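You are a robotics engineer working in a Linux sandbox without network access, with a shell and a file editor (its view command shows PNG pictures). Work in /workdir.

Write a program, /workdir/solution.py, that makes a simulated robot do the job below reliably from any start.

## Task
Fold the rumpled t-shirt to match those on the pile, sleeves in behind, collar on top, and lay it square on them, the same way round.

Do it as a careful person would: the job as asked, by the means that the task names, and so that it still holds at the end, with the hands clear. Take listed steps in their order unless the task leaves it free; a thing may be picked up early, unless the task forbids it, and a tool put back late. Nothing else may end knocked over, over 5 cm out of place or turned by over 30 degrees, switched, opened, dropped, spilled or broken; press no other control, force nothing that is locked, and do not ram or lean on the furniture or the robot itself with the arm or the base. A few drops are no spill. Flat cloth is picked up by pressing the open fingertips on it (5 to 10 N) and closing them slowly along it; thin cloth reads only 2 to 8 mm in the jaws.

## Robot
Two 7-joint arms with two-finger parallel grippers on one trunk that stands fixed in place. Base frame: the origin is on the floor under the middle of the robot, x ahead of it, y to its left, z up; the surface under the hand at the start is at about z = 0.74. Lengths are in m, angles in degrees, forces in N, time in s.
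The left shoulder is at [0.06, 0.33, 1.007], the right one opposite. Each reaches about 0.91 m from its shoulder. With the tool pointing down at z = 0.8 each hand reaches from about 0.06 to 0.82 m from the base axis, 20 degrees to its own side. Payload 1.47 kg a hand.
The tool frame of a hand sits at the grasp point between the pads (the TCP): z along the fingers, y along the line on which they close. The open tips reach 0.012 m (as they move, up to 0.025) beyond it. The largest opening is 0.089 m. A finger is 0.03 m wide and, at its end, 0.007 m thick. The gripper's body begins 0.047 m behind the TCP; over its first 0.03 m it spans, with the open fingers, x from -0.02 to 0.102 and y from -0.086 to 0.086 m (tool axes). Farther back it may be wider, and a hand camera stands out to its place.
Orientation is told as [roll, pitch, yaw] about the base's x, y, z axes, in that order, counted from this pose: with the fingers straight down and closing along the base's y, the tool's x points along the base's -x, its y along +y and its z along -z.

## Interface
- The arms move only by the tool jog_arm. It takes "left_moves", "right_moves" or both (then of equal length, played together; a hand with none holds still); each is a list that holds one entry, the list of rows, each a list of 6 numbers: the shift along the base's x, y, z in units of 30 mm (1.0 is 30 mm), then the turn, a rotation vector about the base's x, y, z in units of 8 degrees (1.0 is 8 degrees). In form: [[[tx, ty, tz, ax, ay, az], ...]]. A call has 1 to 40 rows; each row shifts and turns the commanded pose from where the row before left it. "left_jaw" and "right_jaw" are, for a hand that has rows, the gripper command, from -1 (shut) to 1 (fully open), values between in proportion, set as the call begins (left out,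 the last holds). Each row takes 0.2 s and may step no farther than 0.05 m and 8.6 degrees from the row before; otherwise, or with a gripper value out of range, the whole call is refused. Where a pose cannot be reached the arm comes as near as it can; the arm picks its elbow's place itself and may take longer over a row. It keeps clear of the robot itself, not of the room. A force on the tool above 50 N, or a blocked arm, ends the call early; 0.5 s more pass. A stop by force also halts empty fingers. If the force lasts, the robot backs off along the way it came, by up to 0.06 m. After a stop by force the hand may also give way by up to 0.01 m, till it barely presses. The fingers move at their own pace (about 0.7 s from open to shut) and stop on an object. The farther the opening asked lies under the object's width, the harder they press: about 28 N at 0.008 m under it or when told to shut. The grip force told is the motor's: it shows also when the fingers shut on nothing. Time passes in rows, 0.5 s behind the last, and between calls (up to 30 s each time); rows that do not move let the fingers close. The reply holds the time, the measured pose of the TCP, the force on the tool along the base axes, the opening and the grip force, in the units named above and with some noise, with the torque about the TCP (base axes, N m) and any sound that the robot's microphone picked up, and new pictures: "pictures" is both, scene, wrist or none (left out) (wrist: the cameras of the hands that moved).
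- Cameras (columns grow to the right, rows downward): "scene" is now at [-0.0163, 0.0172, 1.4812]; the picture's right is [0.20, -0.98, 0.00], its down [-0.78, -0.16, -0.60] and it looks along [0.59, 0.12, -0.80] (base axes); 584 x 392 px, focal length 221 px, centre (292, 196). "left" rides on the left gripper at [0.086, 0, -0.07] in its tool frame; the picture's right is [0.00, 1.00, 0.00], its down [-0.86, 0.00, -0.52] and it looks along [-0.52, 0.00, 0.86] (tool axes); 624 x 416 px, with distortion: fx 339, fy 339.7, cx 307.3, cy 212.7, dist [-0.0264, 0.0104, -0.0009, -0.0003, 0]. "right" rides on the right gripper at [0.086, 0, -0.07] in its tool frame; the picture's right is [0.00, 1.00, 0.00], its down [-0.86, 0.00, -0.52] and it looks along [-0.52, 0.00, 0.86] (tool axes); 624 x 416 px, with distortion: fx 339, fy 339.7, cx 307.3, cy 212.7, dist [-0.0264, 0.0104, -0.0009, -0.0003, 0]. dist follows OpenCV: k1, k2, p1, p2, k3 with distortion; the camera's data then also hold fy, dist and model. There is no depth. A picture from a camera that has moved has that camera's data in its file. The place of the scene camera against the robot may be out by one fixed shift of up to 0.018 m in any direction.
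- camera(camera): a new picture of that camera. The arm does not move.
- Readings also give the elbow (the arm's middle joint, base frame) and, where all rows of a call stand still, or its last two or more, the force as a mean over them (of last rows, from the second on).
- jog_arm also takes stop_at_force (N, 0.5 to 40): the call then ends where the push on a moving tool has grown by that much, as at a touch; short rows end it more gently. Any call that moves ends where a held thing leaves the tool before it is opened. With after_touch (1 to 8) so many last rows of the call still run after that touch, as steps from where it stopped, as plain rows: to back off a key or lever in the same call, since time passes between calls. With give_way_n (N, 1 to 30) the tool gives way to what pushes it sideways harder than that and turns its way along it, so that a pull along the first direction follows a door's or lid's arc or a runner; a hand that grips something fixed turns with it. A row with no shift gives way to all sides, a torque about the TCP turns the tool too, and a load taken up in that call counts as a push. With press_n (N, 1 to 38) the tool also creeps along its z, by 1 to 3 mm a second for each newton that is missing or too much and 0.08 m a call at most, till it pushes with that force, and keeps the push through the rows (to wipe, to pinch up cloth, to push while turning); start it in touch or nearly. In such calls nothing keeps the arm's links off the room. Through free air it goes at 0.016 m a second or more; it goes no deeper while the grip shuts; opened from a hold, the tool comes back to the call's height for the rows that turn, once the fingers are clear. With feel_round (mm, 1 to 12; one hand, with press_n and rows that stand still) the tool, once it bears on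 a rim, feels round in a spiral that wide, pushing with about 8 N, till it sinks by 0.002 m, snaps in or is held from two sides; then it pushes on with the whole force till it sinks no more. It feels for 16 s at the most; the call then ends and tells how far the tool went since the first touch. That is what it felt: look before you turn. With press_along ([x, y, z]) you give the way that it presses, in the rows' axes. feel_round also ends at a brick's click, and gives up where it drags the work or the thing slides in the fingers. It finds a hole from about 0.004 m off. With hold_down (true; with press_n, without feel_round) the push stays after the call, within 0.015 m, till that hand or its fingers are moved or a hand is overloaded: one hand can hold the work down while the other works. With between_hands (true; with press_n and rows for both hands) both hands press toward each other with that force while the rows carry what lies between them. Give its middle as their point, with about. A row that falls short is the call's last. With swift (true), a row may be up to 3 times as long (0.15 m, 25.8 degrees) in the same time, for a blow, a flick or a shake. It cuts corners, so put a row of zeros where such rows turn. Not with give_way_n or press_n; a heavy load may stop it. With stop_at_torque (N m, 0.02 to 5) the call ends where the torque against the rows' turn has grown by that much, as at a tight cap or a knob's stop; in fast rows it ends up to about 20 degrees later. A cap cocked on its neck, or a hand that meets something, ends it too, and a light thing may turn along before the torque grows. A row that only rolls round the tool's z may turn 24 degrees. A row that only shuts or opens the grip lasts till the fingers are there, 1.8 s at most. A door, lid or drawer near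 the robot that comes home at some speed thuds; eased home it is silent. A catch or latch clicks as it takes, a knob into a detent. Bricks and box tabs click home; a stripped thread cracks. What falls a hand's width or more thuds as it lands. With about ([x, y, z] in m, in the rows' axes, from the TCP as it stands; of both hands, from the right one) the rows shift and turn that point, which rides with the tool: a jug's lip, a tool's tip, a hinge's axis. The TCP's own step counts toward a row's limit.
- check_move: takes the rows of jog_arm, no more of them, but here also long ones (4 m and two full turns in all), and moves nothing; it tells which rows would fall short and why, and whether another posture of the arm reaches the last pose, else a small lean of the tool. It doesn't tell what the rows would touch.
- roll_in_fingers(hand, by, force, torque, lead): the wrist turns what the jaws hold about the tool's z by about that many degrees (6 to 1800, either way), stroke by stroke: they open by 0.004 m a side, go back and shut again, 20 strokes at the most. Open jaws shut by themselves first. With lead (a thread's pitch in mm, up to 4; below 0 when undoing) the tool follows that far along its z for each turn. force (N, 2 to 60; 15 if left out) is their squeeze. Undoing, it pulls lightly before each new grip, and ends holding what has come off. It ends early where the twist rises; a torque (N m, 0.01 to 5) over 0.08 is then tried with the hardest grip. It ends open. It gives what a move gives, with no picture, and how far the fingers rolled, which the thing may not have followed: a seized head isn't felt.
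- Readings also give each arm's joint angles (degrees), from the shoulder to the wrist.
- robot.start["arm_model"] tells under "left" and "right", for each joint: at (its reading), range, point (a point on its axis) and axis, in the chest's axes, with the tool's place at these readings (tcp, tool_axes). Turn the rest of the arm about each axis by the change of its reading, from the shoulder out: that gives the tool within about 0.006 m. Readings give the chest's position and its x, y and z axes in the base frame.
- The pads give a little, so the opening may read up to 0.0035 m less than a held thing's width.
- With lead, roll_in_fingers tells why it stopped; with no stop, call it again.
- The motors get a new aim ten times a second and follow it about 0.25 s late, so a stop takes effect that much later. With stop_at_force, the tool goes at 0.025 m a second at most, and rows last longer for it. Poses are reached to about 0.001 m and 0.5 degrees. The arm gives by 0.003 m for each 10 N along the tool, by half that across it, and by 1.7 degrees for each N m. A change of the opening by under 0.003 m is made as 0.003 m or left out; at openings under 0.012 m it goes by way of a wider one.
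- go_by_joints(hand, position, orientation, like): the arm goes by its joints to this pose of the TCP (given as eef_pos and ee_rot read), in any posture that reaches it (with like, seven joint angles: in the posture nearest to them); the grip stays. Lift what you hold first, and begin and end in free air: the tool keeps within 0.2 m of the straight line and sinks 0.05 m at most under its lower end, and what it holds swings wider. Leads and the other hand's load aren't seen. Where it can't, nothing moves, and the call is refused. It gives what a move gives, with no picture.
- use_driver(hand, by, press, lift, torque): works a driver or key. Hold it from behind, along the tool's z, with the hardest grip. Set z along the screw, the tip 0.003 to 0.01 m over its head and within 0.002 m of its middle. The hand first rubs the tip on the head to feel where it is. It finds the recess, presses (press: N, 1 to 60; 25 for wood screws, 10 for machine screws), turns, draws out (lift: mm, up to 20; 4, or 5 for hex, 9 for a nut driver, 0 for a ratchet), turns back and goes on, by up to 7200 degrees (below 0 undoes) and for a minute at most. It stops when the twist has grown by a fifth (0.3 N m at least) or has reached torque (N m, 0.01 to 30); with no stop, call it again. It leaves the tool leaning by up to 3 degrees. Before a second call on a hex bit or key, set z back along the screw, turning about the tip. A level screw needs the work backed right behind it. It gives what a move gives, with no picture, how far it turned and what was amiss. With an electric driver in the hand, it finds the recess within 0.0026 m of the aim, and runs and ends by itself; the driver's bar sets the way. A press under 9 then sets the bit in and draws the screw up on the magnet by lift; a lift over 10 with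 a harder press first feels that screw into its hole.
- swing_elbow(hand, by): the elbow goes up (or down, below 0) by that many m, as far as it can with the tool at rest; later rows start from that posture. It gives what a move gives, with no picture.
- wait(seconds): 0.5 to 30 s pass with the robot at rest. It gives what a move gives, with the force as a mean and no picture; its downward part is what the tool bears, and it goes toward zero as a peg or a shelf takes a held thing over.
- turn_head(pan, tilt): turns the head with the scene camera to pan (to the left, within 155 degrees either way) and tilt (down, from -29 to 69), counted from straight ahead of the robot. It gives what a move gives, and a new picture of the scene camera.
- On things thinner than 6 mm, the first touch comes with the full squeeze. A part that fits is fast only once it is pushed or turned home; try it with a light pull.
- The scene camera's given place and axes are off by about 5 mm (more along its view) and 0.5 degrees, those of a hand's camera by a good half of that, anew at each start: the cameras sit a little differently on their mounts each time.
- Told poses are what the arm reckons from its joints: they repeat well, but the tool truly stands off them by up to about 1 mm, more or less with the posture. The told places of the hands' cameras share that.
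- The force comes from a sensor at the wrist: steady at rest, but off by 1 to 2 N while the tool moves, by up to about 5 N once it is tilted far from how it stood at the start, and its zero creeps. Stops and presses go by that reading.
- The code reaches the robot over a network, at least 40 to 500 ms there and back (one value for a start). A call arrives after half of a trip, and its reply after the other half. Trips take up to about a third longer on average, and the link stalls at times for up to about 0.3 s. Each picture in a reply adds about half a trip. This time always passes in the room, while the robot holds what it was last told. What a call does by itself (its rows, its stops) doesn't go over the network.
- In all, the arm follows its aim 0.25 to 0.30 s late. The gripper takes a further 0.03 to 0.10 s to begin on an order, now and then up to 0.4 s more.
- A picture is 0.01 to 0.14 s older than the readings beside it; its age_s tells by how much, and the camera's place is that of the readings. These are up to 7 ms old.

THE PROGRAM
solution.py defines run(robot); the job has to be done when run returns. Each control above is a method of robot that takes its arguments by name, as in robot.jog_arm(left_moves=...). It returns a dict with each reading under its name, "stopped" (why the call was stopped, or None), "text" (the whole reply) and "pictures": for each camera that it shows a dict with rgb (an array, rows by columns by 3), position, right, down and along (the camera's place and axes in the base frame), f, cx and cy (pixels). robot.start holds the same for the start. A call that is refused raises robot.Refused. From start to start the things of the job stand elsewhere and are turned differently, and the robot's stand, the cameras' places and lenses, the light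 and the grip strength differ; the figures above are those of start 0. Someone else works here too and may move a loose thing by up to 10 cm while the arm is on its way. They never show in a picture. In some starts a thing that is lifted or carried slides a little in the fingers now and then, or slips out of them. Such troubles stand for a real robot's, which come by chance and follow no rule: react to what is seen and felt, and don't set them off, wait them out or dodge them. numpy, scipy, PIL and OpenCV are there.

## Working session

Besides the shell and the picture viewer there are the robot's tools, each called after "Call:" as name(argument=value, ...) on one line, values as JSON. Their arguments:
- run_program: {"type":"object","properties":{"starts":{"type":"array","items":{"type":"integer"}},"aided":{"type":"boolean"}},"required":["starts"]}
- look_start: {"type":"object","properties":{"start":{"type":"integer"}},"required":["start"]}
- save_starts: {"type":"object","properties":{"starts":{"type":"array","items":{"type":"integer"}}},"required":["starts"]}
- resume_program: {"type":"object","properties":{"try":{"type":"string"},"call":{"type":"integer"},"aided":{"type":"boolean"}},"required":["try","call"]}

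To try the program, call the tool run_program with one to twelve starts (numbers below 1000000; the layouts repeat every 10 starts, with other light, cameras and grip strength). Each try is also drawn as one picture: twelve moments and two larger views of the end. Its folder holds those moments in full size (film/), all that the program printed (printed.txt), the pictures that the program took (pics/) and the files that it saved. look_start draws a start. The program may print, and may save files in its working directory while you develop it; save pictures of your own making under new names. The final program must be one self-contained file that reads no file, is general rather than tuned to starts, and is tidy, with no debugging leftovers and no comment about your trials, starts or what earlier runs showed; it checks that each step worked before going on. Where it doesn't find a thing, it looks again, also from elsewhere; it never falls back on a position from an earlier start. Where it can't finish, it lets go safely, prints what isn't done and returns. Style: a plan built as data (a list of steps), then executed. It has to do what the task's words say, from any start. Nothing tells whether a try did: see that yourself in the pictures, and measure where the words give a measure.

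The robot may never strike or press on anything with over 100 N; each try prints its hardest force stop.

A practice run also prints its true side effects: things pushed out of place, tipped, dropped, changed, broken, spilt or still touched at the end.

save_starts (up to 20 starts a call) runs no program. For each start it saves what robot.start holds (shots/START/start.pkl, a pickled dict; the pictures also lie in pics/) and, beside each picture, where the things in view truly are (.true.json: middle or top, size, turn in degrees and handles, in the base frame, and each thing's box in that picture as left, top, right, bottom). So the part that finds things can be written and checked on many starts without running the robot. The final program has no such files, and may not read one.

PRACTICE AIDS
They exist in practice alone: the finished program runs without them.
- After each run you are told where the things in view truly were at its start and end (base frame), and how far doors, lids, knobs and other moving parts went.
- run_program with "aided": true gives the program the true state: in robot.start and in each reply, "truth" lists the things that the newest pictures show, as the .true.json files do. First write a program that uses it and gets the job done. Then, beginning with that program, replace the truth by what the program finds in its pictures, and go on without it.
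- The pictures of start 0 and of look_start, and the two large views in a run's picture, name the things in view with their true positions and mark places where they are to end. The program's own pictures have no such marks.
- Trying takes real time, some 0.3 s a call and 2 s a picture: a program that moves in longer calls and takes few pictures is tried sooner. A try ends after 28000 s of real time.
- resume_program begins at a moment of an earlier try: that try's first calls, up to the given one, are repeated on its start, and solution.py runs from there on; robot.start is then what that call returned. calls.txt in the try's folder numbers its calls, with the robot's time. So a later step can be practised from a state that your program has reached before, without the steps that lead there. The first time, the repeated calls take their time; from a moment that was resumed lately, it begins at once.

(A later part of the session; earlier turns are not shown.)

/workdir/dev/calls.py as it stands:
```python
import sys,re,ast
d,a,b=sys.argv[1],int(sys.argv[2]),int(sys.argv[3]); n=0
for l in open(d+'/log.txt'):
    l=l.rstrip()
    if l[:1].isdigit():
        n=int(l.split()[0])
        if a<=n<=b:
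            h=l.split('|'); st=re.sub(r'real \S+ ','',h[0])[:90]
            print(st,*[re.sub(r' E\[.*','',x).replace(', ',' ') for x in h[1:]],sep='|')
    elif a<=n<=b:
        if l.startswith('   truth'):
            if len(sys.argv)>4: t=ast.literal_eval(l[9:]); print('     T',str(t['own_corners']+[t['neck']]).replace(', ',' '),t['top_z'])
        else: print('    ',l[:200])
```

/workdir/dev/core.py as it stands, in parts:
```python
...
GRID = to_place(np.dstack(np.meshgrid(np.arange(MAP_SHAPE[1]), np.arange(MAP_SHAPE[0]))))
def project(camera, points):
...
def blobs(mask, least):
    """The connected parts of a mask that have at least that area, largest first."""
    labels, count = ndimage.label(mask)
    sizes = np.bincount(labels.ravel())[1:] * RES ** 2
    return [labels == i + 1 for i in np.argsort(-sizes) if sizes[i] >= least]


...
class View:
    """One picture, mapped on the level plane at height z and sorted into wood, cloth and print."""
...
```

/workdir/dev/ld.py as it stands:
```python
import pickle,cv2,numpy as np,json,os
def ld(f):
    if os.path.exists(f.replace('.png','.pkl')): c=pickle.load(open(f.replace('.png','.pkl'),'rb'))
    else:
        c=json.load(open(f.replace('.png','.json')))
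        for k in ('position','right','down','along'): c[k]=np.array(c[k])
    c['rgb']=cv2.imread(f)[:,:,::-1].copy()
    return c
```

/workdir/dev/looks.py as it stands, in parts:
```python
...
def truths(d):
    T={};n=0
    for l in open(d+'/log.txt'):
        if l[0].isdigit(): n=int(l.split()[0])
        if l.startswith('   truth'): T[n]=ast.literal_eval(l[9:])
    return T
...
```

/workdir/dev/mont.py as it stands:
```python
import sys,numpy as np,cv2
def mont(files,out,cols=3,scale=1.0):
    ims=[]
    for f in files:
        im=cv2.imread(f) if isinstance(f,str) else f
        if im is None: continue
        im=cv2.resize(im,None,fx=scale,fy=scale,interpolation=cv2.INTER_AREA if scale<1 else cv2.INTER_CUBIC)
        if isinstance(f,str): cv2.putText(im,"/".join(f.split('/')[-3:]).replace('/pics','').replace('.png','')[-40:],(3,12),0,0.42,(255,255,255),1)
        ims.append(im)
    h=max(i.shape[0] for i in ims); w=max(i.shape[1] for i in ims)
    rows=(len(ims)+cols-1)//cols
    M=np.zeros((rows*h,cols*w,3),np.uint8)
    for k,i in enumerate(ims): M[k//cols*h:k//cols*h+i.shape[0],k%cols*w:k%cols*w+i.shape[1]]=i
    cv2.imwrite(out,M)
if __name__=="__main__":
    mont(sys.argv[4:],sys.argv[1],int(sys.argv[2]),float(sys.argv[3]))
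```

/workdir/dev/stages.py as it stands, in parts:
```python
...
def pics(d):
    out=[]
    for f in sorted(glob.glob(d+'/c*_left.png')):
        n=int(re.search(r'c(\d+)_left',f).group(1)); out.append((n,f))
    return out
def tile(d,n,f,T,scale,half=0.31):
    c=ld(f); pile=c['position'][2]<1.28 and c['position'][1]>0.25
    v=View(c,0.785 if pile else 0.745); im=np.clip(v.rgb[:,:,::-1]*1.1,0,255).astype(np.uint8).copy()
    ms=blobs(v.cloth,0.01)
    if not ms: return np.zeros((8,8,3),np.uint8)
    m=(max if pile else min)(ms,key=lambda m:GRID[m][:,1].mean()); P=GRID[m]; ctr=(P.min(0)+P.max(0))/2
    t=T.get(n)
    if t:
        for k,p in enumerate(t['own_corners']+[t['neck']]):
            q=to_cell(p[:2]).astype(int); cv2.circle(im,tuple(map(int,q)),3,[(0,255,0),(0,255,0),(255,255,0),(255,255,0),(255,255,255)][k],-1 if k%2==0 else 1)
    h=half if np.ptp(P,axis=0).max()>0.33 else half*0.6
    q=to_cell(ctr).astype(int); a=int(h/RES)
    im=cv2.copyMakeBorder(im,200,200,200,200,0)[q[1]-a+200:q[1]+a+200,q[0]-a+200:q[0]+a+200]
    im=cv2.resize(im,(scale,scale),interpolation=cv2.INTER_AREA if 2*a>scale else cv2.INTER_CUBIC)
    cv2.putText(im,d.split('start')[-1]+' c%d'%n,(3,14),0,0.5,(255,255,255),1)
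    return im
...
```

View /tmp/m.png

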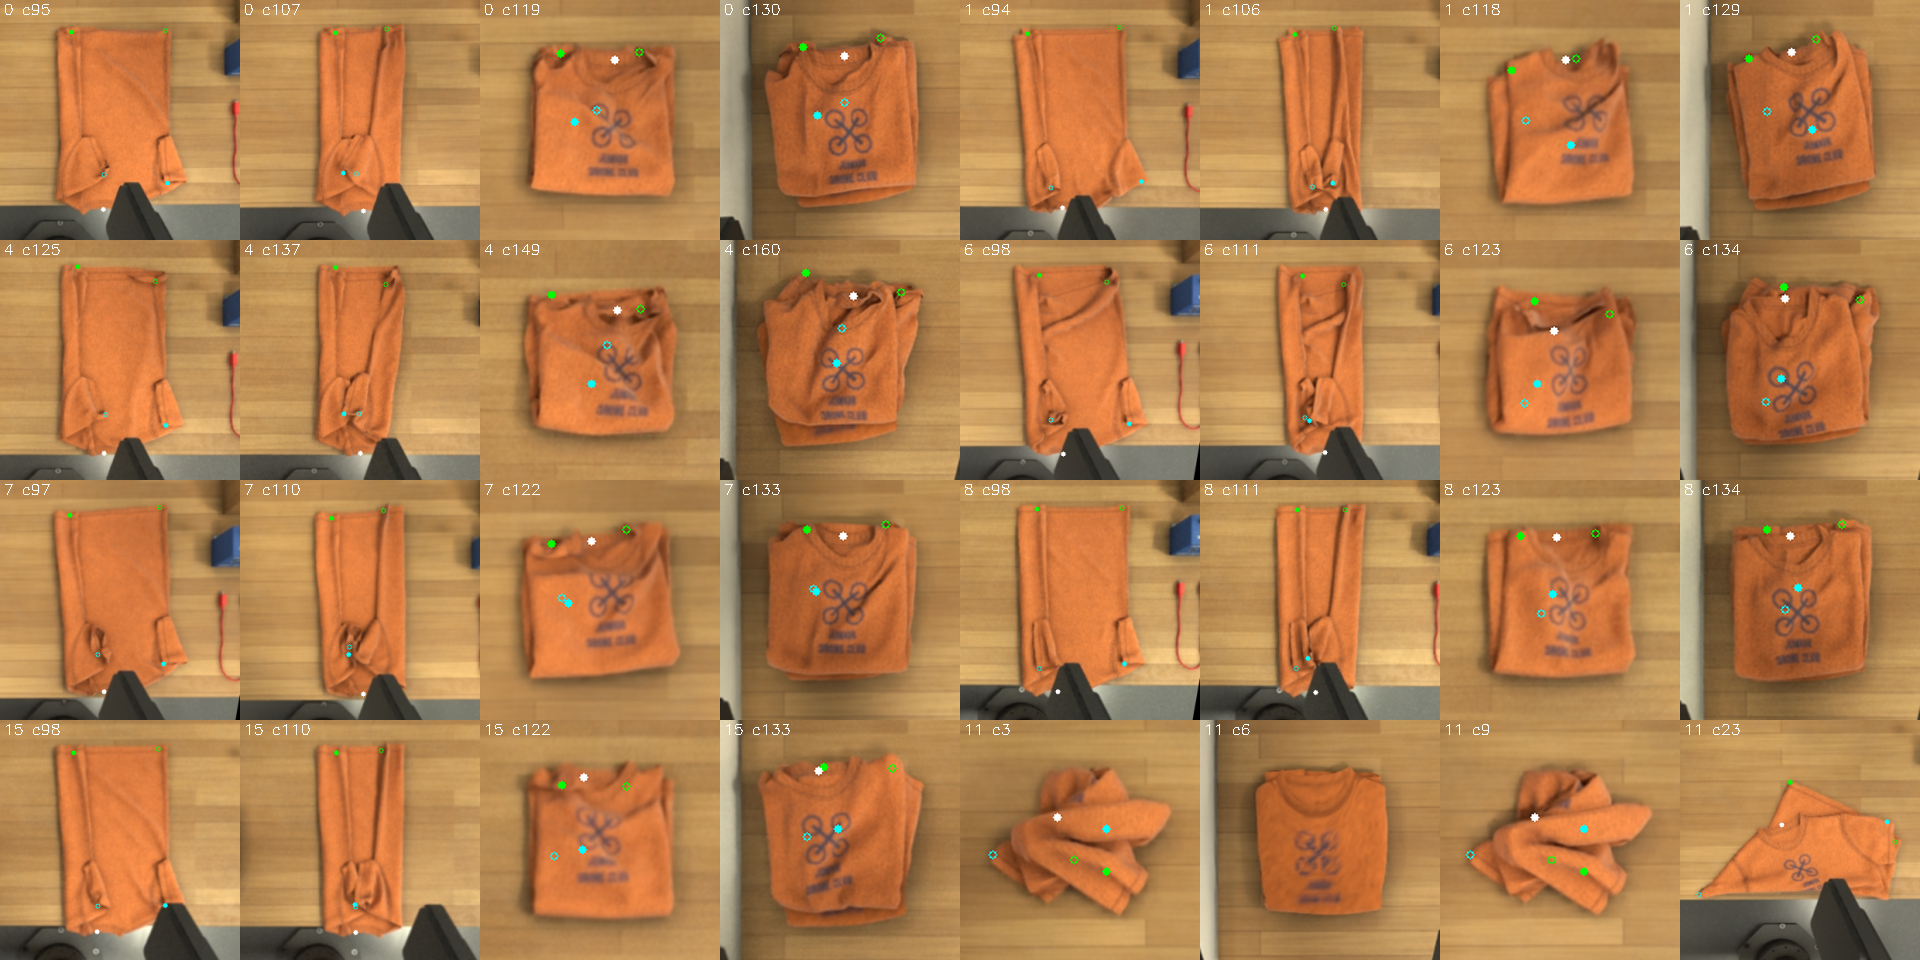

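```bash
cd /workdir/dev && python3 calls.py ../runs/010_start2 60 66 | cut -c1-330; python3 calls.py ../runs/010_start3 63 64 | cut -c1-330;  python3 calls.py ../runs/010_start5 75 77 t| cut -c1-330; python3 calls.py ../runs/010_start9 45 47 t| cut -c1-330; python3 calls.py ../runs/010_start11 29 32 t| cut -c1-330; grep -a "^47 " ../runs/010_start9/log.txt | cut -c1-250
```

```text
60 jog_arm t 160.5 stop None |l [0.7434 0.1649 0.769] [0.2 0.2 92.2] F[-2.5 0.0 5.8] o0.0019 g24.6|r [0.7565 -0.1155 0.7692] [-0.2 15.4 -98.1] F[-2.4 0.2 6.1] o0.0029 g25.0
61 jog_arm t 163.8 stop None |l [0.5007 0.1434 1.2345] [0.1 -0.5 90.2] F[-0.3 -0.2 -0.3] o0.0019 g25.1|r [0.5 -0.142 1.2345] [-0.1 -0.3 -100.0] F[-0.4 -0.1 -0.3] o0.0029 g24.7
62 jog_arm t 165.9 stop stopped in row 1 (right hand): the force on the tool changed by as|l [0.5005 0.1654 1.2357] [0.0 -0.3 90.1] F[-0.2 -2.4 -0.2] o0.0019 g24.9|r [0.5001 -0.165 1.2351] [-0.1 -0.2 -100.1] F[-0.1 2.7 0.1] o0.0029 g25.0
     span 0.31840078692400237
63 jog_arm t 173.6 stop None |l [0.6588 0.1588 0.8312] [0.1 0.1 89.7] F[-0.4 -1.1 -0.4] o0.0019 g24.6|r [0.6595 -0.1606 0.8308] [0.0 -0.1 -99.7] F[-0.5 1.4 0.0] o0.0029 g24.5
64 jog_arm t 175.1 stop None |l [0.7404 0.1602 0.7844] [-0.1 0.2 90.2] F[-0.2 -0.9 -0.1] o0.0019 g24.8|r [0.7396 -0.1588 0.7845] [0.0 0.0 -100.1] F[-0.3 1.1 -0.4] o0.0029 g24.9
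65 jog_arm t 177.2 stop None |l [0.759 0.1591 0.8449] [-0.1 -0.3 90.2] F[-0.1 -0.1 0.2] o0.06 g0.1|r [0.7591 -0.1599 0.8461] [0.2 0.1 -100.2] F[-0.3 0.1 0.1] o0.06 g0.1
66 jog_arm t 178.5 stop None |l [0.7335 0.1697 0.8912] [0.2 -0.2 89.8] F[-0.1 -0.1 0.0] o0.06 g0.0|r [0.7264 -0.1597 0.8983] [0.0 0.0 -100.1] F[-0.4 -0.3 -0.9] o0.06 g0.1
        text ['left hand out of reach, approached as far as the arm can: row 1 (row 1: joint 4 at its end (1 is at the shoulder); short by 0.011 m and 0.0 degrees)']
     RETRY a move ended early (out of reach)
     ERR Traceback (most recent call last):
       File "solution.py", line 817, in run
         attempt(robot)
         ~~~~~~~^^^^^^^
       File "solution.py", line 788, in attempt
         pinched(J, J.lay_out, fit)
         ~~~~~~~^^^^^^^^^^^^^^^^^^^
       File "solution.py", line 759, in pinched
         step(*args, *V["pinch"])
         ~~~~^^^^^^^^^^^^^^^^^^^^
       File "solution.py", line 654, in lay_out
         self.spread(self.edge_grip(a - along * 0.02, out, inset), self.edge_grip(b + along * 0.02, out, inset), self.centre, width=width, away=True)
         ~~~~~~~~~~~^^^^^^^^^^^^^^^^^^^^^^^^^^^^^^^^^^^^^^^^^^^^^^^^^^^^^^^^^^^^^^^^^^^^^^^^^^^^^^^^^^^^^^^^^^^^^^^^^^^^^^^^^^^^^^^^^^^^^^^^^^^^^^^^^
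       File "solution.py", line 622, in spread
         self.let_go(routes, (0.02 if away else -0.02, 0), 0.06)
         ~~~~~~~~~~~^^^^^^^^^^^^^^^^^^^^^^^^^^^^^^^^^^^^^^^^^^^^
       File "solution.py", line 589, in let_go
         self.hands.reach({h: [self.aloft(h, r[-1])] for h, r in routes.items()}, speed=0.45)
         ~~~~~~~~~~~~~~~~^^^^^^^^^^^^^^^^^^^^^^^^^^^^^^^^^^^^^^^^^^^^^^^^^^^^^^^^^^^^^^^^^^^^
       File "solution.py", line 466, in reach
         raise Trouble(f"a move ended early ({reply['stopped'] or 'out of reach'})")
     <run_path>.Trouble: a move ended early (out of reach)
     
63 jog_arm t 168.0 stop stopped in row 1 (right hand): the force on the tool changed by as|l [0.4992 0.1545 1.2362] [0.2 0.2 90.1] F[0.4 -1.9 -0.5] o0.0032 g27.5|r [0.5006 -0.1549 1.2357] [-0.1 0.0 -100.0] F[0.0 2.3 -0.3] o0.0032 g27.9
     span 0.29740357140795903
64 jog_arm t 173.7 stop None |l [0.6601 0.1487 0.8309] [0.2 -0.3 89.7] F[-0.2 -0.7 0.2] o0.0028 g28.1|r [0.66 -0.1489 0.8309] [-0.1 -0.1 -100.0] F[-0.4 0.9 -0.3] o0.0032 g27.7
75 jog_arm t 212.3 stop None |l [0.7882 -0.0394 0.77] [-0.3 45.4 117.5] F[-0.5 0.4 4.5] o0.0301 g0.4|r [0.6936 -0.2855 0.7674] [-0.1 0.3 -112.1] F[-0.5 0.0 2.7] o0.0301 g0.2
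     T [[0.805 -0.028 0.741] [0.694 -0.314 0.752] [0.404 -0.245 0.751] [0.42 0.089 0.755] [0.328 -0.072 0.742]] 0.784
76 jog_arm t 218.7 stop None |l [0.7881 -0.0404 0.7697] [-0.2 45.5 117.6] F[-1.0 0.1 5.8] o0.0028 g3.1|r [0.6938 -0.2849 0.7672] [0.1 0.3 -112.1] F[-1.3 -0.2 6.1] o0.0025 g23.7
     T [[0.798 -0.035 0.741] [0.696 -0.308 0.752] [0.404 -0.245 0.751] [0.422 0.088 0.755] [0.328 -0.072 0.742]] 0.784
77 jog_arm t 221.9 stop stopped in row 9 (left hand): the held thing left the tool; the co|l [0.4981 0.0862 1.2342] [-0.3 2.8 140.3] F[-0.3 0.0 0.1] o0.0 g19.2|r [0.4992 -0.1738 1.2363] [0.0 -0.2 -90.2] F[-0.1 -0.2 -0.2] o0.0025 g24.1
     T [[0.524 -0.138 0.923] [0.509 -0.196 1.219] [0.433 -0.281 0.836] [0.512 -0.075 0.749] [0.564 -0.245 0.742]] 1.227
     RETRY a move ended early (stopped in row 9 (left hand): the held thing left the tool; the commanded pose is now the measured one)
     ERR Traceback (most recent call last):
       File "solution.py", line 817, in run
         attempt(robot)
         ~~~~~~~^^^^^^^
       File "solution.py", line 788, in attempt
         pinched(J, J.lay_out, fit)
         ~~~~~~~^^^^^^^^^^^^^^^^^^^
       File "solution.py", line 759, in pinched
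         step(*args, *V["pinch"])
         ~~~~^^^^^^^^^^^^^^^^^^^^
       File "solution.py", line 654, in lay_out
         self.spread(self.edge_grip(a - along * 0.02, out, inset), self.edge_grip(b + along * 0.02, out, inset), self.centre, width=width, away=True)
         ~~~~~~~~~~~^^^^^^^^^^^^^^^^^^^^^^^^^^^^^^^^^^^^^^^^^^^^^^^^^^^^^^^^^^^^^^^^^^^^^^^^^^^^^^^^^^^^^^^^^^^^^^^^^^^^^^^^^^^^^^^^^^^^^^^^^^^^^^^^^
       File "solution.py", line 613, in spread
         self.hands.carry(part(routes, 0, 2), speed=0.4)
         ~~~~~~~~~~~~~~~~^^^^^^^^^^^^^^^^^^^^^^^^^^^^^^^
       File "solution.py", line 471, in carry
         reply = self.reach(routes, **options)
       File "solution.py", line 466, in reach
         raise Trouble(f"a move ended early ({reply['stopped'] or 'out of reach'})")
     <run_path>.Trouble: a move ended early (stopped in row 9 (left hand): the held thing left the tool; the commanded pose is now the measured one)
     
45 jog_arm t 121.6 stop None |l [0.3377 -0.234 0.7677] [0.0 0.0 173.5] F[-0.6 1.4 4.7] o0.03 g0.7|r [0.6314 -0.2666 0.7676] [0.1 0.2 173.6] F[-1.3 0.4 2.7] o0.0295 g0.1
     T [[0.33 -0.223 0.743] [0.646 -0.276 0.746] [0.753 0.051 0.741] [0.377 0.166 0.758] [0.541 0.192 0.742]] 0.774
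46 jog_arm t 123.8 stop None |l [0.3388 -0.2336 0.7677] [0.0 0.1 173.5] F[-0.2 2.6 6.2] o0.0012 g20.2|r [0.6319 -0.2651 0.7671] [-0.1 0.0 173.7] F[-1.0 1.4 4.8] o0.0019 g20.5
     T [[0.331 -0.234 0.743] [0.646 -0.267 0.746] [0.753 0.051 0.741] [0.364 0.158 0.772] [0.541 0.193 0.742]] 0.776
47 jog_arm t 126.5 stop stopped in row 9 (left hand): the held thing left the tool; the co|l [0.4982 0.1014 1.2361] [-2.7 1.3 89.8] F[-0.1 0.3 -0.1] o0.0 g15.6|r [0.4996 -0.1951 1.2347] [0.1 -0.2 89.8] F[-0.2 -0.1 -1.1] o0.0019 g19.9
     T [[0.541 -0.135 0.906] [0.5 -0.209 1.214] [0.443 -0.239 0.821] [0.499 -0.019 0.744] [0.575 -0.156 0.742]] 1.22
     RETRY a move ended early (stopped in row 9 (left hand): the held thing left the tool; the commanded pose is now the measured one)
     ERR Traceback (most recent call last):
       File "solution.py", line 817, in run
         attempt(robot)
         ~~~~~~~^^^^^^^
       File "solution.py", line 788, in attempt
         pinched(J, J.lay_out, fit)
         ~~~~~~~^^^^^^^^^^^^^^^^^^^
       File "solution.py", line 759, in pinched
         step(*args, *V["pinch"])
         ~~~~^^^^^^^^^^^^^^^^^^^^
       File "solution.py", line 654, in lay_out
         self.spread(self.edge_grip(a - along * 0.02, out, inset), self.edge_grip(b + along * 0.02, out, inset), self.centre, width=width, away=True)
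         ~~~~~~~~~~~^^^^^^^^^^^^^^^^^^^^^^^^^^^^^^^^^^^^^^^^^^^^^^^^^^^^^^^^^^^^^^^^^^^^^^^^^^^^^^^^^^^^^^^^^^^^^^^^^^^^^^^^^^^^^^^^^^^^^^^^^^^^^^^^^
       File "solution.py", line 613, in spread
         self.hands.carry(part(routes, 0, 2), speed=0.4)
         ~~~~~~~~~~~~~~~~^^^^^^^^^^^^^^^^^^^^^^^^^^^^^^^
       File "solution.py", line 471, in carry
         reply = self.reach(routes, **options)
       File "solution.py", line 466, in reach
         raise Trouble(f"a move ended early ({reply['stopped'] or 'out of reach'})")
     <run_path>.Trouble: a move ended early (stopped in row 9 (left hand): the held thing left the tool; the commanded pose is now the measured one)
     
29 jog_arm t 71.6 stop None |l [0.4199 0.3491 0.7661] [-0.1 0.3 139.5] F[-1.9 -0.5 5.6] o0.0056 g4.6|r [0.6758 0.1275 0.7693] [0.3 35.2 159.4] F[-0.7 -2.0 6.0] o0.0048 g3.4
     T [[0.697 0.121 0.748] [0.554 -0.132 0.742] [0.609 -0.106 0.748] [0.409 0.362 0.752] [0.595 0.165 0.755]] 0.77
30 jog_arm t 74.6 stop None |l [0.5001 0.3655 1.1979] [0.0 -0.2 89.9] F[0.2 -0.1 -0.5] o0.0056 g4.0|r [0.4992 0.0203 1.1947] [-5.9 -2.1 110.4] F[-0.2 0.1 -0.2] o0.0044 g2.6
     T [[0.505 0.018 1.163] [0.556 -0.009 0.872] [0.439 0.279 0.743] [0.502 0.383 1.184] [0.488 0.259 0.955]] 1.193
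31 jog_arm t 77.4 stop stopped in row 2 (left hand): the force on the tool changed by as m|l [0.5 0.4081 1.1983] [0.0 -0.3 89.9] F[0.0 0.3 -0.5] o0.0052 g3.3|r [0.4994 -0.0225 1.1962] [-4.3 -1.8 110.0] F[-0.2 -0.2 0.4] o0.0 g22.8
     T [[0.432 0.426 0.825] [0.523 0.294 0.763] [0.496 0.457 0.741] [0.501 0.425 1.184] [0.461 0.411 0.955]] 1.191
     span 0.4186055387474713
32 jog_arm t 83.8 stop None |l [0.4364 0.4009 0.7857] [0.3 0.0 89.7] F[0.8 0.4 -0.1] o0.0036 g27.7|r [0.4371 -0.0176 0.7858] [0.0 0.1 109.8] F[0.0 0.0 0.1] o0.0 g22.6
     T [[0.788 0.406 0.797] [0.814 0.346 0.753] [0.676 0.385 0.741] [0.437 0.418 0.77] [0.66 0.359 0.761]] 0.801
     ERR Traceback (most recent call last):
       File "solution.py", line 817, in run
         attempt(robot)
         ~~~~~~~^^^^^^^
       File "solution.py", line 790, in attempt
         J.open_out()
         ~~~~~~~~~~^^
       File "solution.py", line 640, in open_out
         self.spread(left, right, y, 0.42)
         ~~~~~~~~~~~^^^^^^^^^^^^^^^^^^^^^^
       File "solution.py", line 621, in spread
         self.hands.carry(routes)
         ~~~~~~~~~~~~~~~~^^^^^^^^
       File "solution.py", line 473, in carry
         raise Trouble("the cloth is not in the fingers")
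     <run_path>.Trouble: the cloth is not in the fingers
     
47 jog_arm t 126.5 real 37.4 stop stopped in row 9 (left hand): the held thing left the tool; the commanded pose is now the measured one |l [0.4982, 0.1014, 1.2361] [-2.7, 1.3, 89.8] F[-0.1, 0.3, -0.1] o0.0 g15.6 E[0.1641, 0.2822, 1.2819] J[20.1, 12.
```

```bash
cd /workdir/dev && cat > zoom.py <<'E'
"""zoom.py px cols half z  dir:index[,index] ... (index into left pictures; 'r' suffix for right cam)"""
import sys
from stages import *
px,cols,half,z=int(sys.argv[1]),int(sys.argv[2]),float(sys.argv[3]),float(sys.argv[4]); ims=[]
for a in sys.argv[5:]:
    d,idx=a.split(':'); d='../runs/'+d; T=truths(d)
    for i in idx.split(','):
        n,f=pics(d)[int(i.rstrip('r'))]
        if i.endswith('r'): f=f.replace('_left','_right')
        cam=ld(f); t=T.get(n); pile=cam['position'][2]<1.28 and cam['position'][1]>0.25
        if t: c=np.mean(t['corners'],0)[:2]
        else:
            v=View(cam); P=GRID[(max if pile else min)(blobs(v.cloth,0.01),key=lambda m:GRID[m][:,1].mean())]; c=(P.min(0)+P.max(0))/2
        g=np.linspace(-half,half,px); X,Y=np.meshgrid(c[0]-g,c[1]-g,indexing='ij')
        u,v=project(cam,np.dstack([X,Y,np.full(X.shape,z+0.04*pile)])); im=cv2.remap(cv2.GaussianBlur(cam['rgb'],(0,0),0.5),u,v,cv2.INTER_CUBIC)[:,:,::-1].astype(np.float32)
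        m=np.median(im[px//3:2*px//3,px//3:2*px//3],(0,1)); im=np.clip((im/m)**1.8*[70,115,200],0,255).astype(np.uint8).copy()
        cv2.putText(im,a.split(':')[0]+' c%d'%n,(3,14),0,0.5,(255,255,255),1); ims.append(im)
mont(ims,'/tmp/m.png',cols)
E
python3 zoom.py 320 6 0.16 0.765 009_start0:-2,-2r,-1 010_start8:-2,-2r,-1 010_start7:-2,-2r,-1 010_start0:-2,-2r,-1 010_start1:-2,-2r,-1 010_start15:-2,-2r,-1; for s in 0 1 7 8; do grep -a "piletruth" ../runs/010_start$s/log.txt | grep -a "0.771\]" | tail -3 | cut -c1-100; done; grep -a "^collar" ../runs/010_start{7,8}/log.txt | cut -c1-330
```

```text
   piletruth {'centre': [0.555, 0.507, 0.771], 'size': [0.215, 0.244, 0.021], 'yaw': -89.0, 'tilt': 
   piletruth {'centre': [0.54, 0.526, 0.771], 'size': [0.215, 0.244, 0.021], 'yaw': -80.0, 'tilt': 0
   piletruth {'centre': [0.54, 0.526, 0.771], 'size': [0.215, 0.244, 0.021], 'yaw': -80.0, 'tilt': 0
   piletruth {'centre': [0.604, 0.607, 0.771], 'size': [0.215, 0.244, 0.021], 'yaw': -89.0, 'tilt': 
   piletruth {'centre': [0.588, 0.631, 0.771], 'size': [0.215, 0.244, 0.021], 'yaw': -78.0, 'tilt': 
   piletruth {'centre': [0.588, 0.631, 0.771], 'size': [0.215, 0.244, 0.021], 'yaw': -78.0, 'tilt': 
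   piletruth {'centre': [0.504, 0.607, 0.771], 'size': [0.215, 0.244, 0.021], 'yaw': -89.0, 'tilt': 
   piletruth {'centre': [0.497, 0.619, 0.771], 'size': [0.215, 0.244, 0.021], 'yaw': -84.0, 'tilt': 
   piletruth {'centre': [0.497, 0.619, 0.771], 'size': [0.215, 0.244, 0.021], 'yaw': -84.0, 'tilt': 
   piletruth {'centre': [0.505, 0.607, 0.771], 'size': [0.215, 0.244, 0.021], 'yaw': -89.0, 'tilt': 
   piletruth {'centre': [0.497, 0.619, 0.771], 'size': [0.215, 0.244, 0.021], 'yaw': -83.0, 'tilt': 
   piletruth {'centre': [0.497, 0.619, 0.771], 'size': [0.215, 0.244, 0.021], 'yaw': -83.0, 'tilt': 
../runs/010_start7/log.txt:collar {'left': (array([0.34060044, 0.13636063]), np.float64(2.489024351355738), 0), 'right': (array([ 0.33338446, -0.02966578]), np.float64(2.489024351355738), 0)} {'left': array([0.74169157, 0.15579756]), 'right': array([ 0.76346083, -0.01297268])} -0.002143116959786015
../runs/010_start8/log.txt:collar {'left': (array([0.29955246, 0.14375358]), np.float64(-1.8154511951289578), 0), 'right': (array([ 0.30243951, -0.01626047]), np.float64(-1.8154511951289578), 0)} {'left': array([0.7402233 , 0.13178699]), 'right': array([ 0.72708183, -0.03172103])} 0.0008387491566631197
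```

View /tmp/m.png

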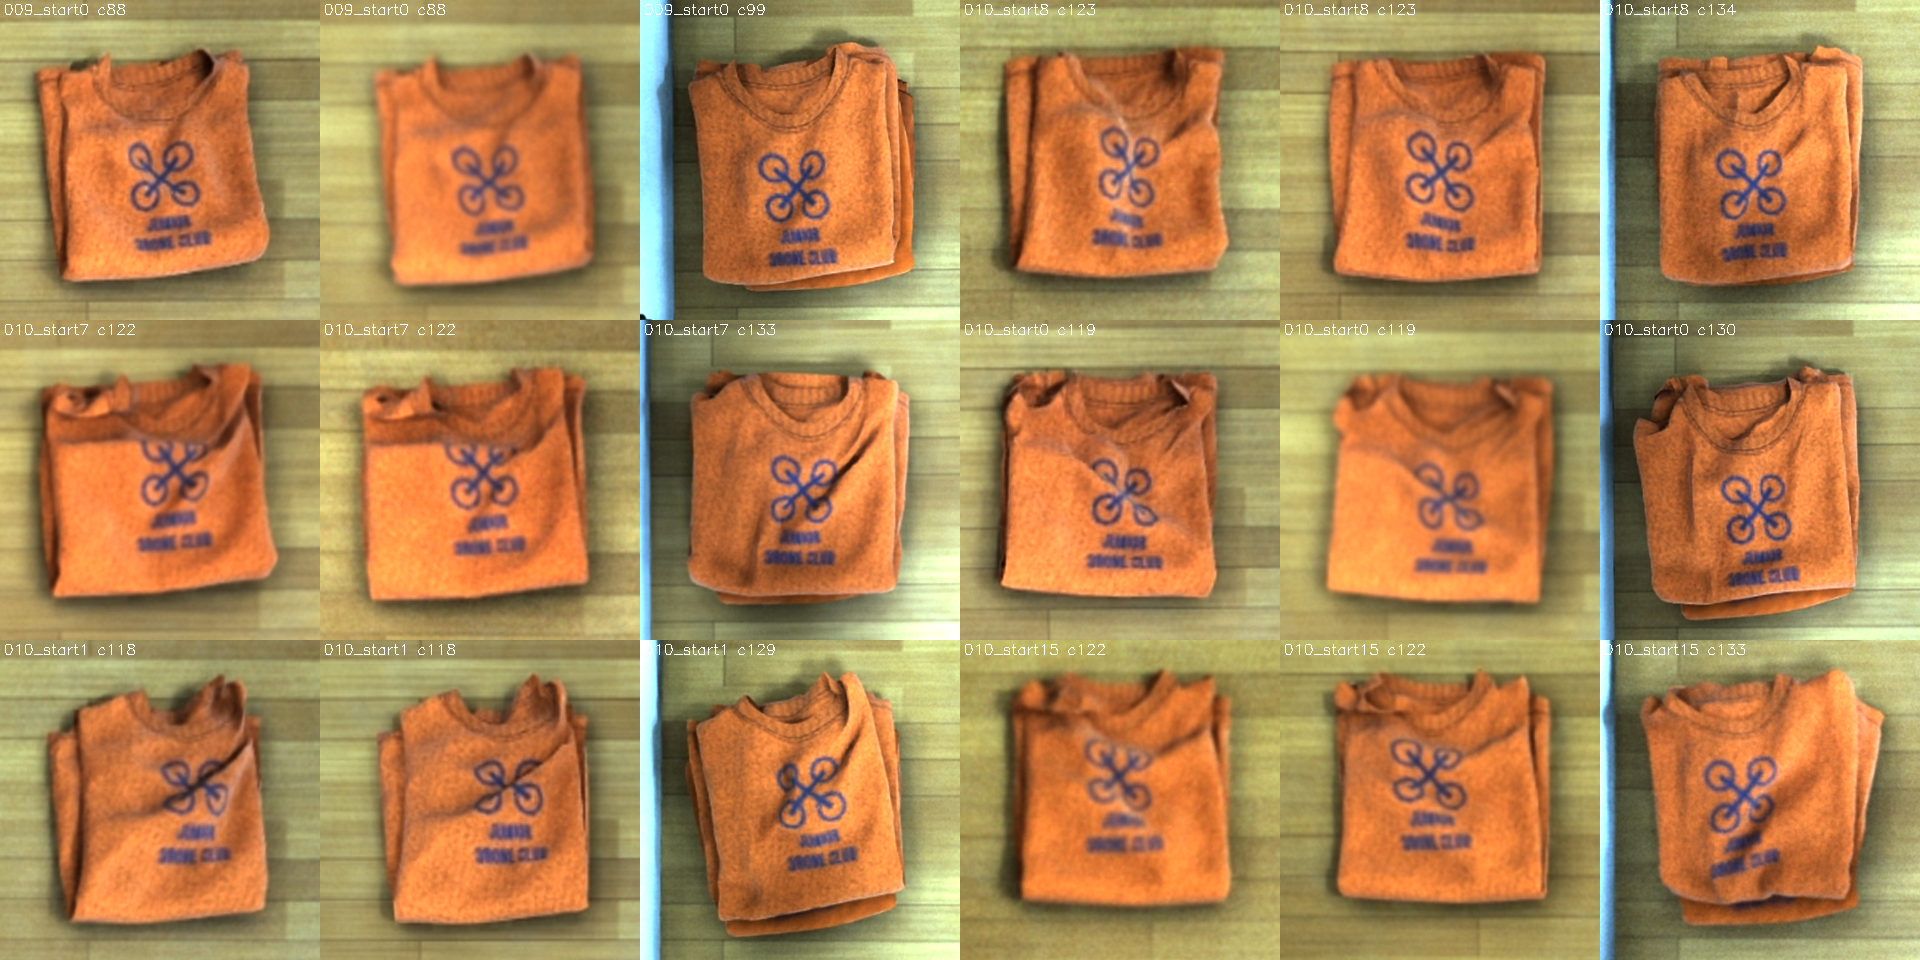

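```bash
cd /workdir/dev && cat build.sh && wc -l b*.py dbg.py && cat b0_head.py b1_arm.py
```

```text
#!/bin/bash
cd /workdir/dev
cat b0_head.py b1_arm.py b2_see.py b3_fit.py > core.py
cat core.py b4_hands.py dbg.py ${1:-b5_job.py} > ../solution.py
python3 -m py_compile ../solution.py
   59 b0_head.py
  138 b1_arm.py
  101 b2_see.py
   91 b3_fit.py
   98 b4_hands.py
  305 b5_job.py
   28 dbg.py
  820 total
import math

import cv2
import numpy as np
from scipy import ndimage
from scipy.interpolate import CubicHermiteSpline
from scipy.spatial.transform import Rotation

HANDS = ("left", "right")
SIDE = {"left": 1, "right": -1}
TABLE = 0.74                # height of the table top
JAW_SPAN = 0.089
UP = np.array([0, 0, 1.0, 0, 0, 0])
TURN = np.array([0, 0, 0, 1.0, 0, 0])
TOOL_DOWN = np.diag([-1.0, 1.0, -1.0])
WRIST_BACK, WRIST_ASIDE = 0.247, 0.076   # where the wrist's middle lies from the TCP
ARM_SPAN = 0.632            # shoulder to wrist, a little short of a straight arm
RES = 0.002                 # cell of the table map
MAP_X, MAP_Y = 1.1, 0.9     # its far left corner
MAP_SHAPE = (500, 750)


class Trouble(Exception):
    """A step did not work out."""


# ---------------------------------------------------------------- geometry

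def unit(v):
    return np.asarray(v, float) / max(np.linalg.norm(v), 1e-9)


def heading(v):
    return math.degrees(math.atan2(v[1], v[0]))


def wrapped(degrees):
    return (degrees + 180) % 360 - 180


def toward(degrees):
    return np.array([math.cos(math.radians(degrees)), math.sin(math.radians(degrees))])


def pose(xy, z, yaw, lean=(0, 0)):
    """A hand's pose: place, turn about the fingers, and the way and angle by which they lean."""
    return np.array([xy[0], xy[1], z, yaw, lean[0], lean[1]], float)


def rotation(p):
    zero = np.zeros_like(p[..., 3])
    return (Rotation.from_rotvec(np.stack([p[..., 5], -p[..., 4], zero], -1), degrees=True)
            * Rotation.from_rotvec(np.stack([zero, zero, p[..., 3]], -1), degrees=True))


def jaw(width):
    return float(np.clip(2 * width / JAW_SPAN - 1, -1, 1))


def subdivide(routes, stride, twist):
    """Cuts the hands' lists of poses into equally many steps no longer than stride and twist."""
    steps = {h: [r[0]] for h, r in routes.items()}
    for goals in list(zip(*routes.values()))[1:]:
        legs = {h: goal - steps[h][-1] for h, goal in zip(routes, goals)}
        longest = max(max(np.linalg.norm(d[:3]) / stride, (abs(d[3]) * 1.05 + np.linalg.norm(d[4:])) / twist) for d in legs.values())
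        count = max(1, math.ceil(longest - 0.01))
        for h, d in legs.items():
            steps[h] += [steps[h][-1] + d * (i + 1) / count for i in range(count)]
    return {h: np.array(s) for h, s in steps.items()}


class Arm:
    """Kinematics of one arm, to tell what it reaches and where its links will go. Joints come in batches."""

    GIRTH = np.array([0.06, 0.065, 0.055, 0.05, 0.05, 0.06, 0.055, 0.05, 0.05, 0.025, 0.03, 0.03])
    HAND = np.array([[0, 0, -0.09], [0.08, 0, -0.07], [0, 0.045, -0.07], [0, -0.045, -0.07]])

    def __init__(self, hand, start):
        model, chest = start["arm_model"][hand], np.array(start["chest position"])
        self.hand = hand
        self.at = np.radians(model["at"])
        self.points = np.array(model["point"]) + chest
        self.axes = np.array([unit(a) for a in model["axis"]])
        self.tcp = np.array(model["tcp"]) + chest
        self.tool = np.array(model["tool_axes"]).T
        self.range = np.radians(model["range"])
        self.shoulder = self.points[0]

    def forward(self, q):
        turn, shift, points, axes = np.tile(np.eye(3), (len(q), 1, 1)), np.zeros((len(q), 3)), [], []
        for point, axis, angle in zip(self.points, self.axes, (q - self.at).T):
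            points.append(turn @ point + shift)
            axes.append(turn @ axis)
            turn = turn @ Rotation.from_rotvec(np.outer(angle, axis)).as_matrix()
            shift = points[-1] - turn @ point
        return turn @ self.tcp + shift, turn @ self.tool, np.stack(points, 1), np.stack(axes, 1)

    def follow(self, q, poses, swing=None, rounds=2):
        """The joints that reach the poses from q by the least change, or with the elbow swung that far to the left."""
        want = rotation(poses).as_matrix() @ TOOL_DOWN
        for _ in range(rounds):
            tcp, tool, points, axes = self.forward(q)
            error = np.c_[poses[:, :3] - tcp, Rotation.from_matrix(want @ tool.swapaxes(1, 2)).as_rotvec()]
            columns = np.dstack([np.cross(axes, tcp[:, None] - points), axes])
            inverse = columns @ np.linalg.inv(columns.swapaxes(1, 2) @ columns + 1e-4 * np.eye(6))
            step = (inverse @ error[..., None])[..., 0]
            if swing is not None:
                left = np.cross([0, 0, 1.0], unit(poses[0, :3] - self.shoulder))
                pull = np.cross(axes, points[:, 3:4] - points) @ left * (np.arange(7) < 3)
                pull = pull - (inverse @ columns.swapaxes(1, 2) @ pull[..., None])[..., 0]
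                step += pull * 25 * (swing - (points[:, 3] - self.shoulder) @ left)[:, None]
            q = q + step * np.minimum(1, 0.3 / (np.abs(step).max(1, keepdims=True) + 1e-9))
        return q

    def postures(self, poses, swing):
        bearing, side = math.radians(heading(poses[0, :2] - self.shoulder[:2])), SIDE[self.hand]
        q = np.array([[-side * bearing, -0.4, 0, 1.9, 0, 1.3, side * (math.radians(p[3] - 180) - bearing)] for p in poses])
        return self.follow(self.follow(q, poses, rounds=10), poses, swing, rounds=30)

    def body(self, q):
        """Middles of the balls (radii: GIRTH) that stand for the arm, and the TCP."""
        tcp, tool, points, _ = self.forward(q)
        elbow, wrist, flange = points[:, 3], points[:, 5], points[:, 6]
        links = [(elbow + self.shoulder) / 2, *(elbow + (wrist - elbow) * f for f in (0, 0.25, 0.5, 0.75, 1)), (wrist + flange) / 2, flange]
        return np.concatenate([np.stack(links, 1), tcp[:, None] + self.HAND @ tool.swapaxes(1, 2)], 1), tcp

    def risk(self, q, wall):
        """How far each posture comes into the margins of wall, table, head and joint limits, in cm or the like."""
        balls = self.body(q)[0]
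        mast = np.linalg.norm(balls[..., :2] - [-0.03, 0], axis=2) - self.GIRTH - 0.1
        room = np.minimum.reduce([wall - 0.055 - balls[..., 1] - self.GIRTH, balls[..., 2] - self.GIRTH - TABLE - 0.005, mast])
        play = np.minimum(q - self.range[:, 0], self.range[:, 1] - q).min(1)
        return 100 * np.maximum(-room.min(1), 0) + 20 * np.maximum(0.2 - play, 0)

    def reaches(self, p):
        fingers = rotation(p).apply([0, 0, -1.0])
        wrist = p[:3] - WRIST_BACK * fingers - self.shoulder
        along = wrist @ fingers
        return math.hypot(along, np.linalg.norm(wrist - along * fingers) - WRIST_ASIDE) < ARM_SPAN

    def leaning(self, xy, z, yaw, least=0):
        """The pose at that place, leaning outward no more than the reach demands."""
        out = unit(np.asarray(xy) - self.shoulder[:2])
        for angle in range(least, 76, 3):
            p = pose(xy, z, yaw, out * angle)
            if self.reaches(p):
                break
        return p

    def pinch_pose(self, xy, closing, width, z=TABLE, least=0):
        """Pose with both fingertips level on the surface at xy, closing about along that heading."""
        out = np.asarray(xy) - self.shoulder[:2]
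        options = [(abs(off) + angle * 0.7, off, angle) for off in range(-80, 81, 10) for angle in range(least, 46, 5)]
        for _, off, angle in sorted(options):
            yaw = closing + off - 90
            way = toward(yaw) * np.sign(toward(yaw) @ out)
            sin, cos = math.sin(math.radians(angle)), math.cos(math.radians(angle))
            tip = 0.025 - 0.013 * (width / JAW_SPAN) ** 3
            p = pose(xy - way * (0.02 * sin - 0.008 * (angle > 0) * cos), z + tip * cos + 0.009 * sin, yaw, way * angle)
            if self.reaches(p) and self.reaches(p + UP * 0.06):
                return p
        raise Trouble("a point of the shirt is out of reach")


def plan(arms, routes, wall, joints):
    """Picks for each hand the way round of the tool and the first posture that keep its route clearest.

    Returns the risk that remains, and for each hand the turn to add to its route and the joints to start from.
    """
    steps, options = subdivide(routes, 0.06, 12), {}
    for h, route in steps.items():
        arm = arms[h]
        neutral = 180 + heading(route[:, :2].mean(0) - arm.shoulder[:2])
        first = 180 * math.floor((neutral - (route[:, 3].min() + route[:, 3].max()) / 2) / 180)
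        turns, swings = (g.ravel() for g in np.meshgrid([first, first + 180], [0, -0.05, 0.05, -0.1, 0.1, -0.16, 0.16]))
        q = begin = arm.postures(route[0] + np.outer(turns, TURN), swings)
        risk = np.max([arm.risk(joints[h] + (q - joints[h]) * f, wall) for f in (0.35, 0.7)], 0)
        awkward, balls = np.zeros(len(q)), []
        for p in route:
            q = arm.follow(q, p + np.outer(turns, TURN))
            body, tcp = arm.body(q)
            risk = np.maximum(risk, arm.risk(q, wall) + 1000 * np.maximum(np.linalg.norm(tcp - p[:3], axis=1) - 0.004, 0))
            awkward = np.maximum(awkward, 0.1 * (q[:, 2] ** 2 + q[:, 4] ** 2) + 0.05 * q[:, 6] ** 2)
            balls.append(body)
        options[h] = turns, begin, risk, awkward, np.stack(balls, 1)
    if len(options) == 1:
        (h, (turns, begin, risk, awkward, _)), = options.items()
        i = np.argmin(risk + awkward)
        return risk[i], {h: (turns[i], begin[i])}
    left, right = options["left"], options["right"]
    gap = np.array([(np.linalg.norm(balls[None, :, :, None] - right[4][:, :, None], axis=4) - Arm.GIRTH[:, None] - Arm.GIRTH).min((1, 2, 3))
                    for balls in left[4]])
    risk = left[2][:, None] + right[2] + 100 * np.maximum(0.04 - gap, 0)
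    i, j = np.unravel_index(np.argmin(risk + left[3][:, None] + right[3] - 2 * np.minimum(gap, 0.15)), risk.shape)
    return risk[i, j], {"left": (left[0][i], left[1][i]), "right": (right[0][j], right[1][j])}
```

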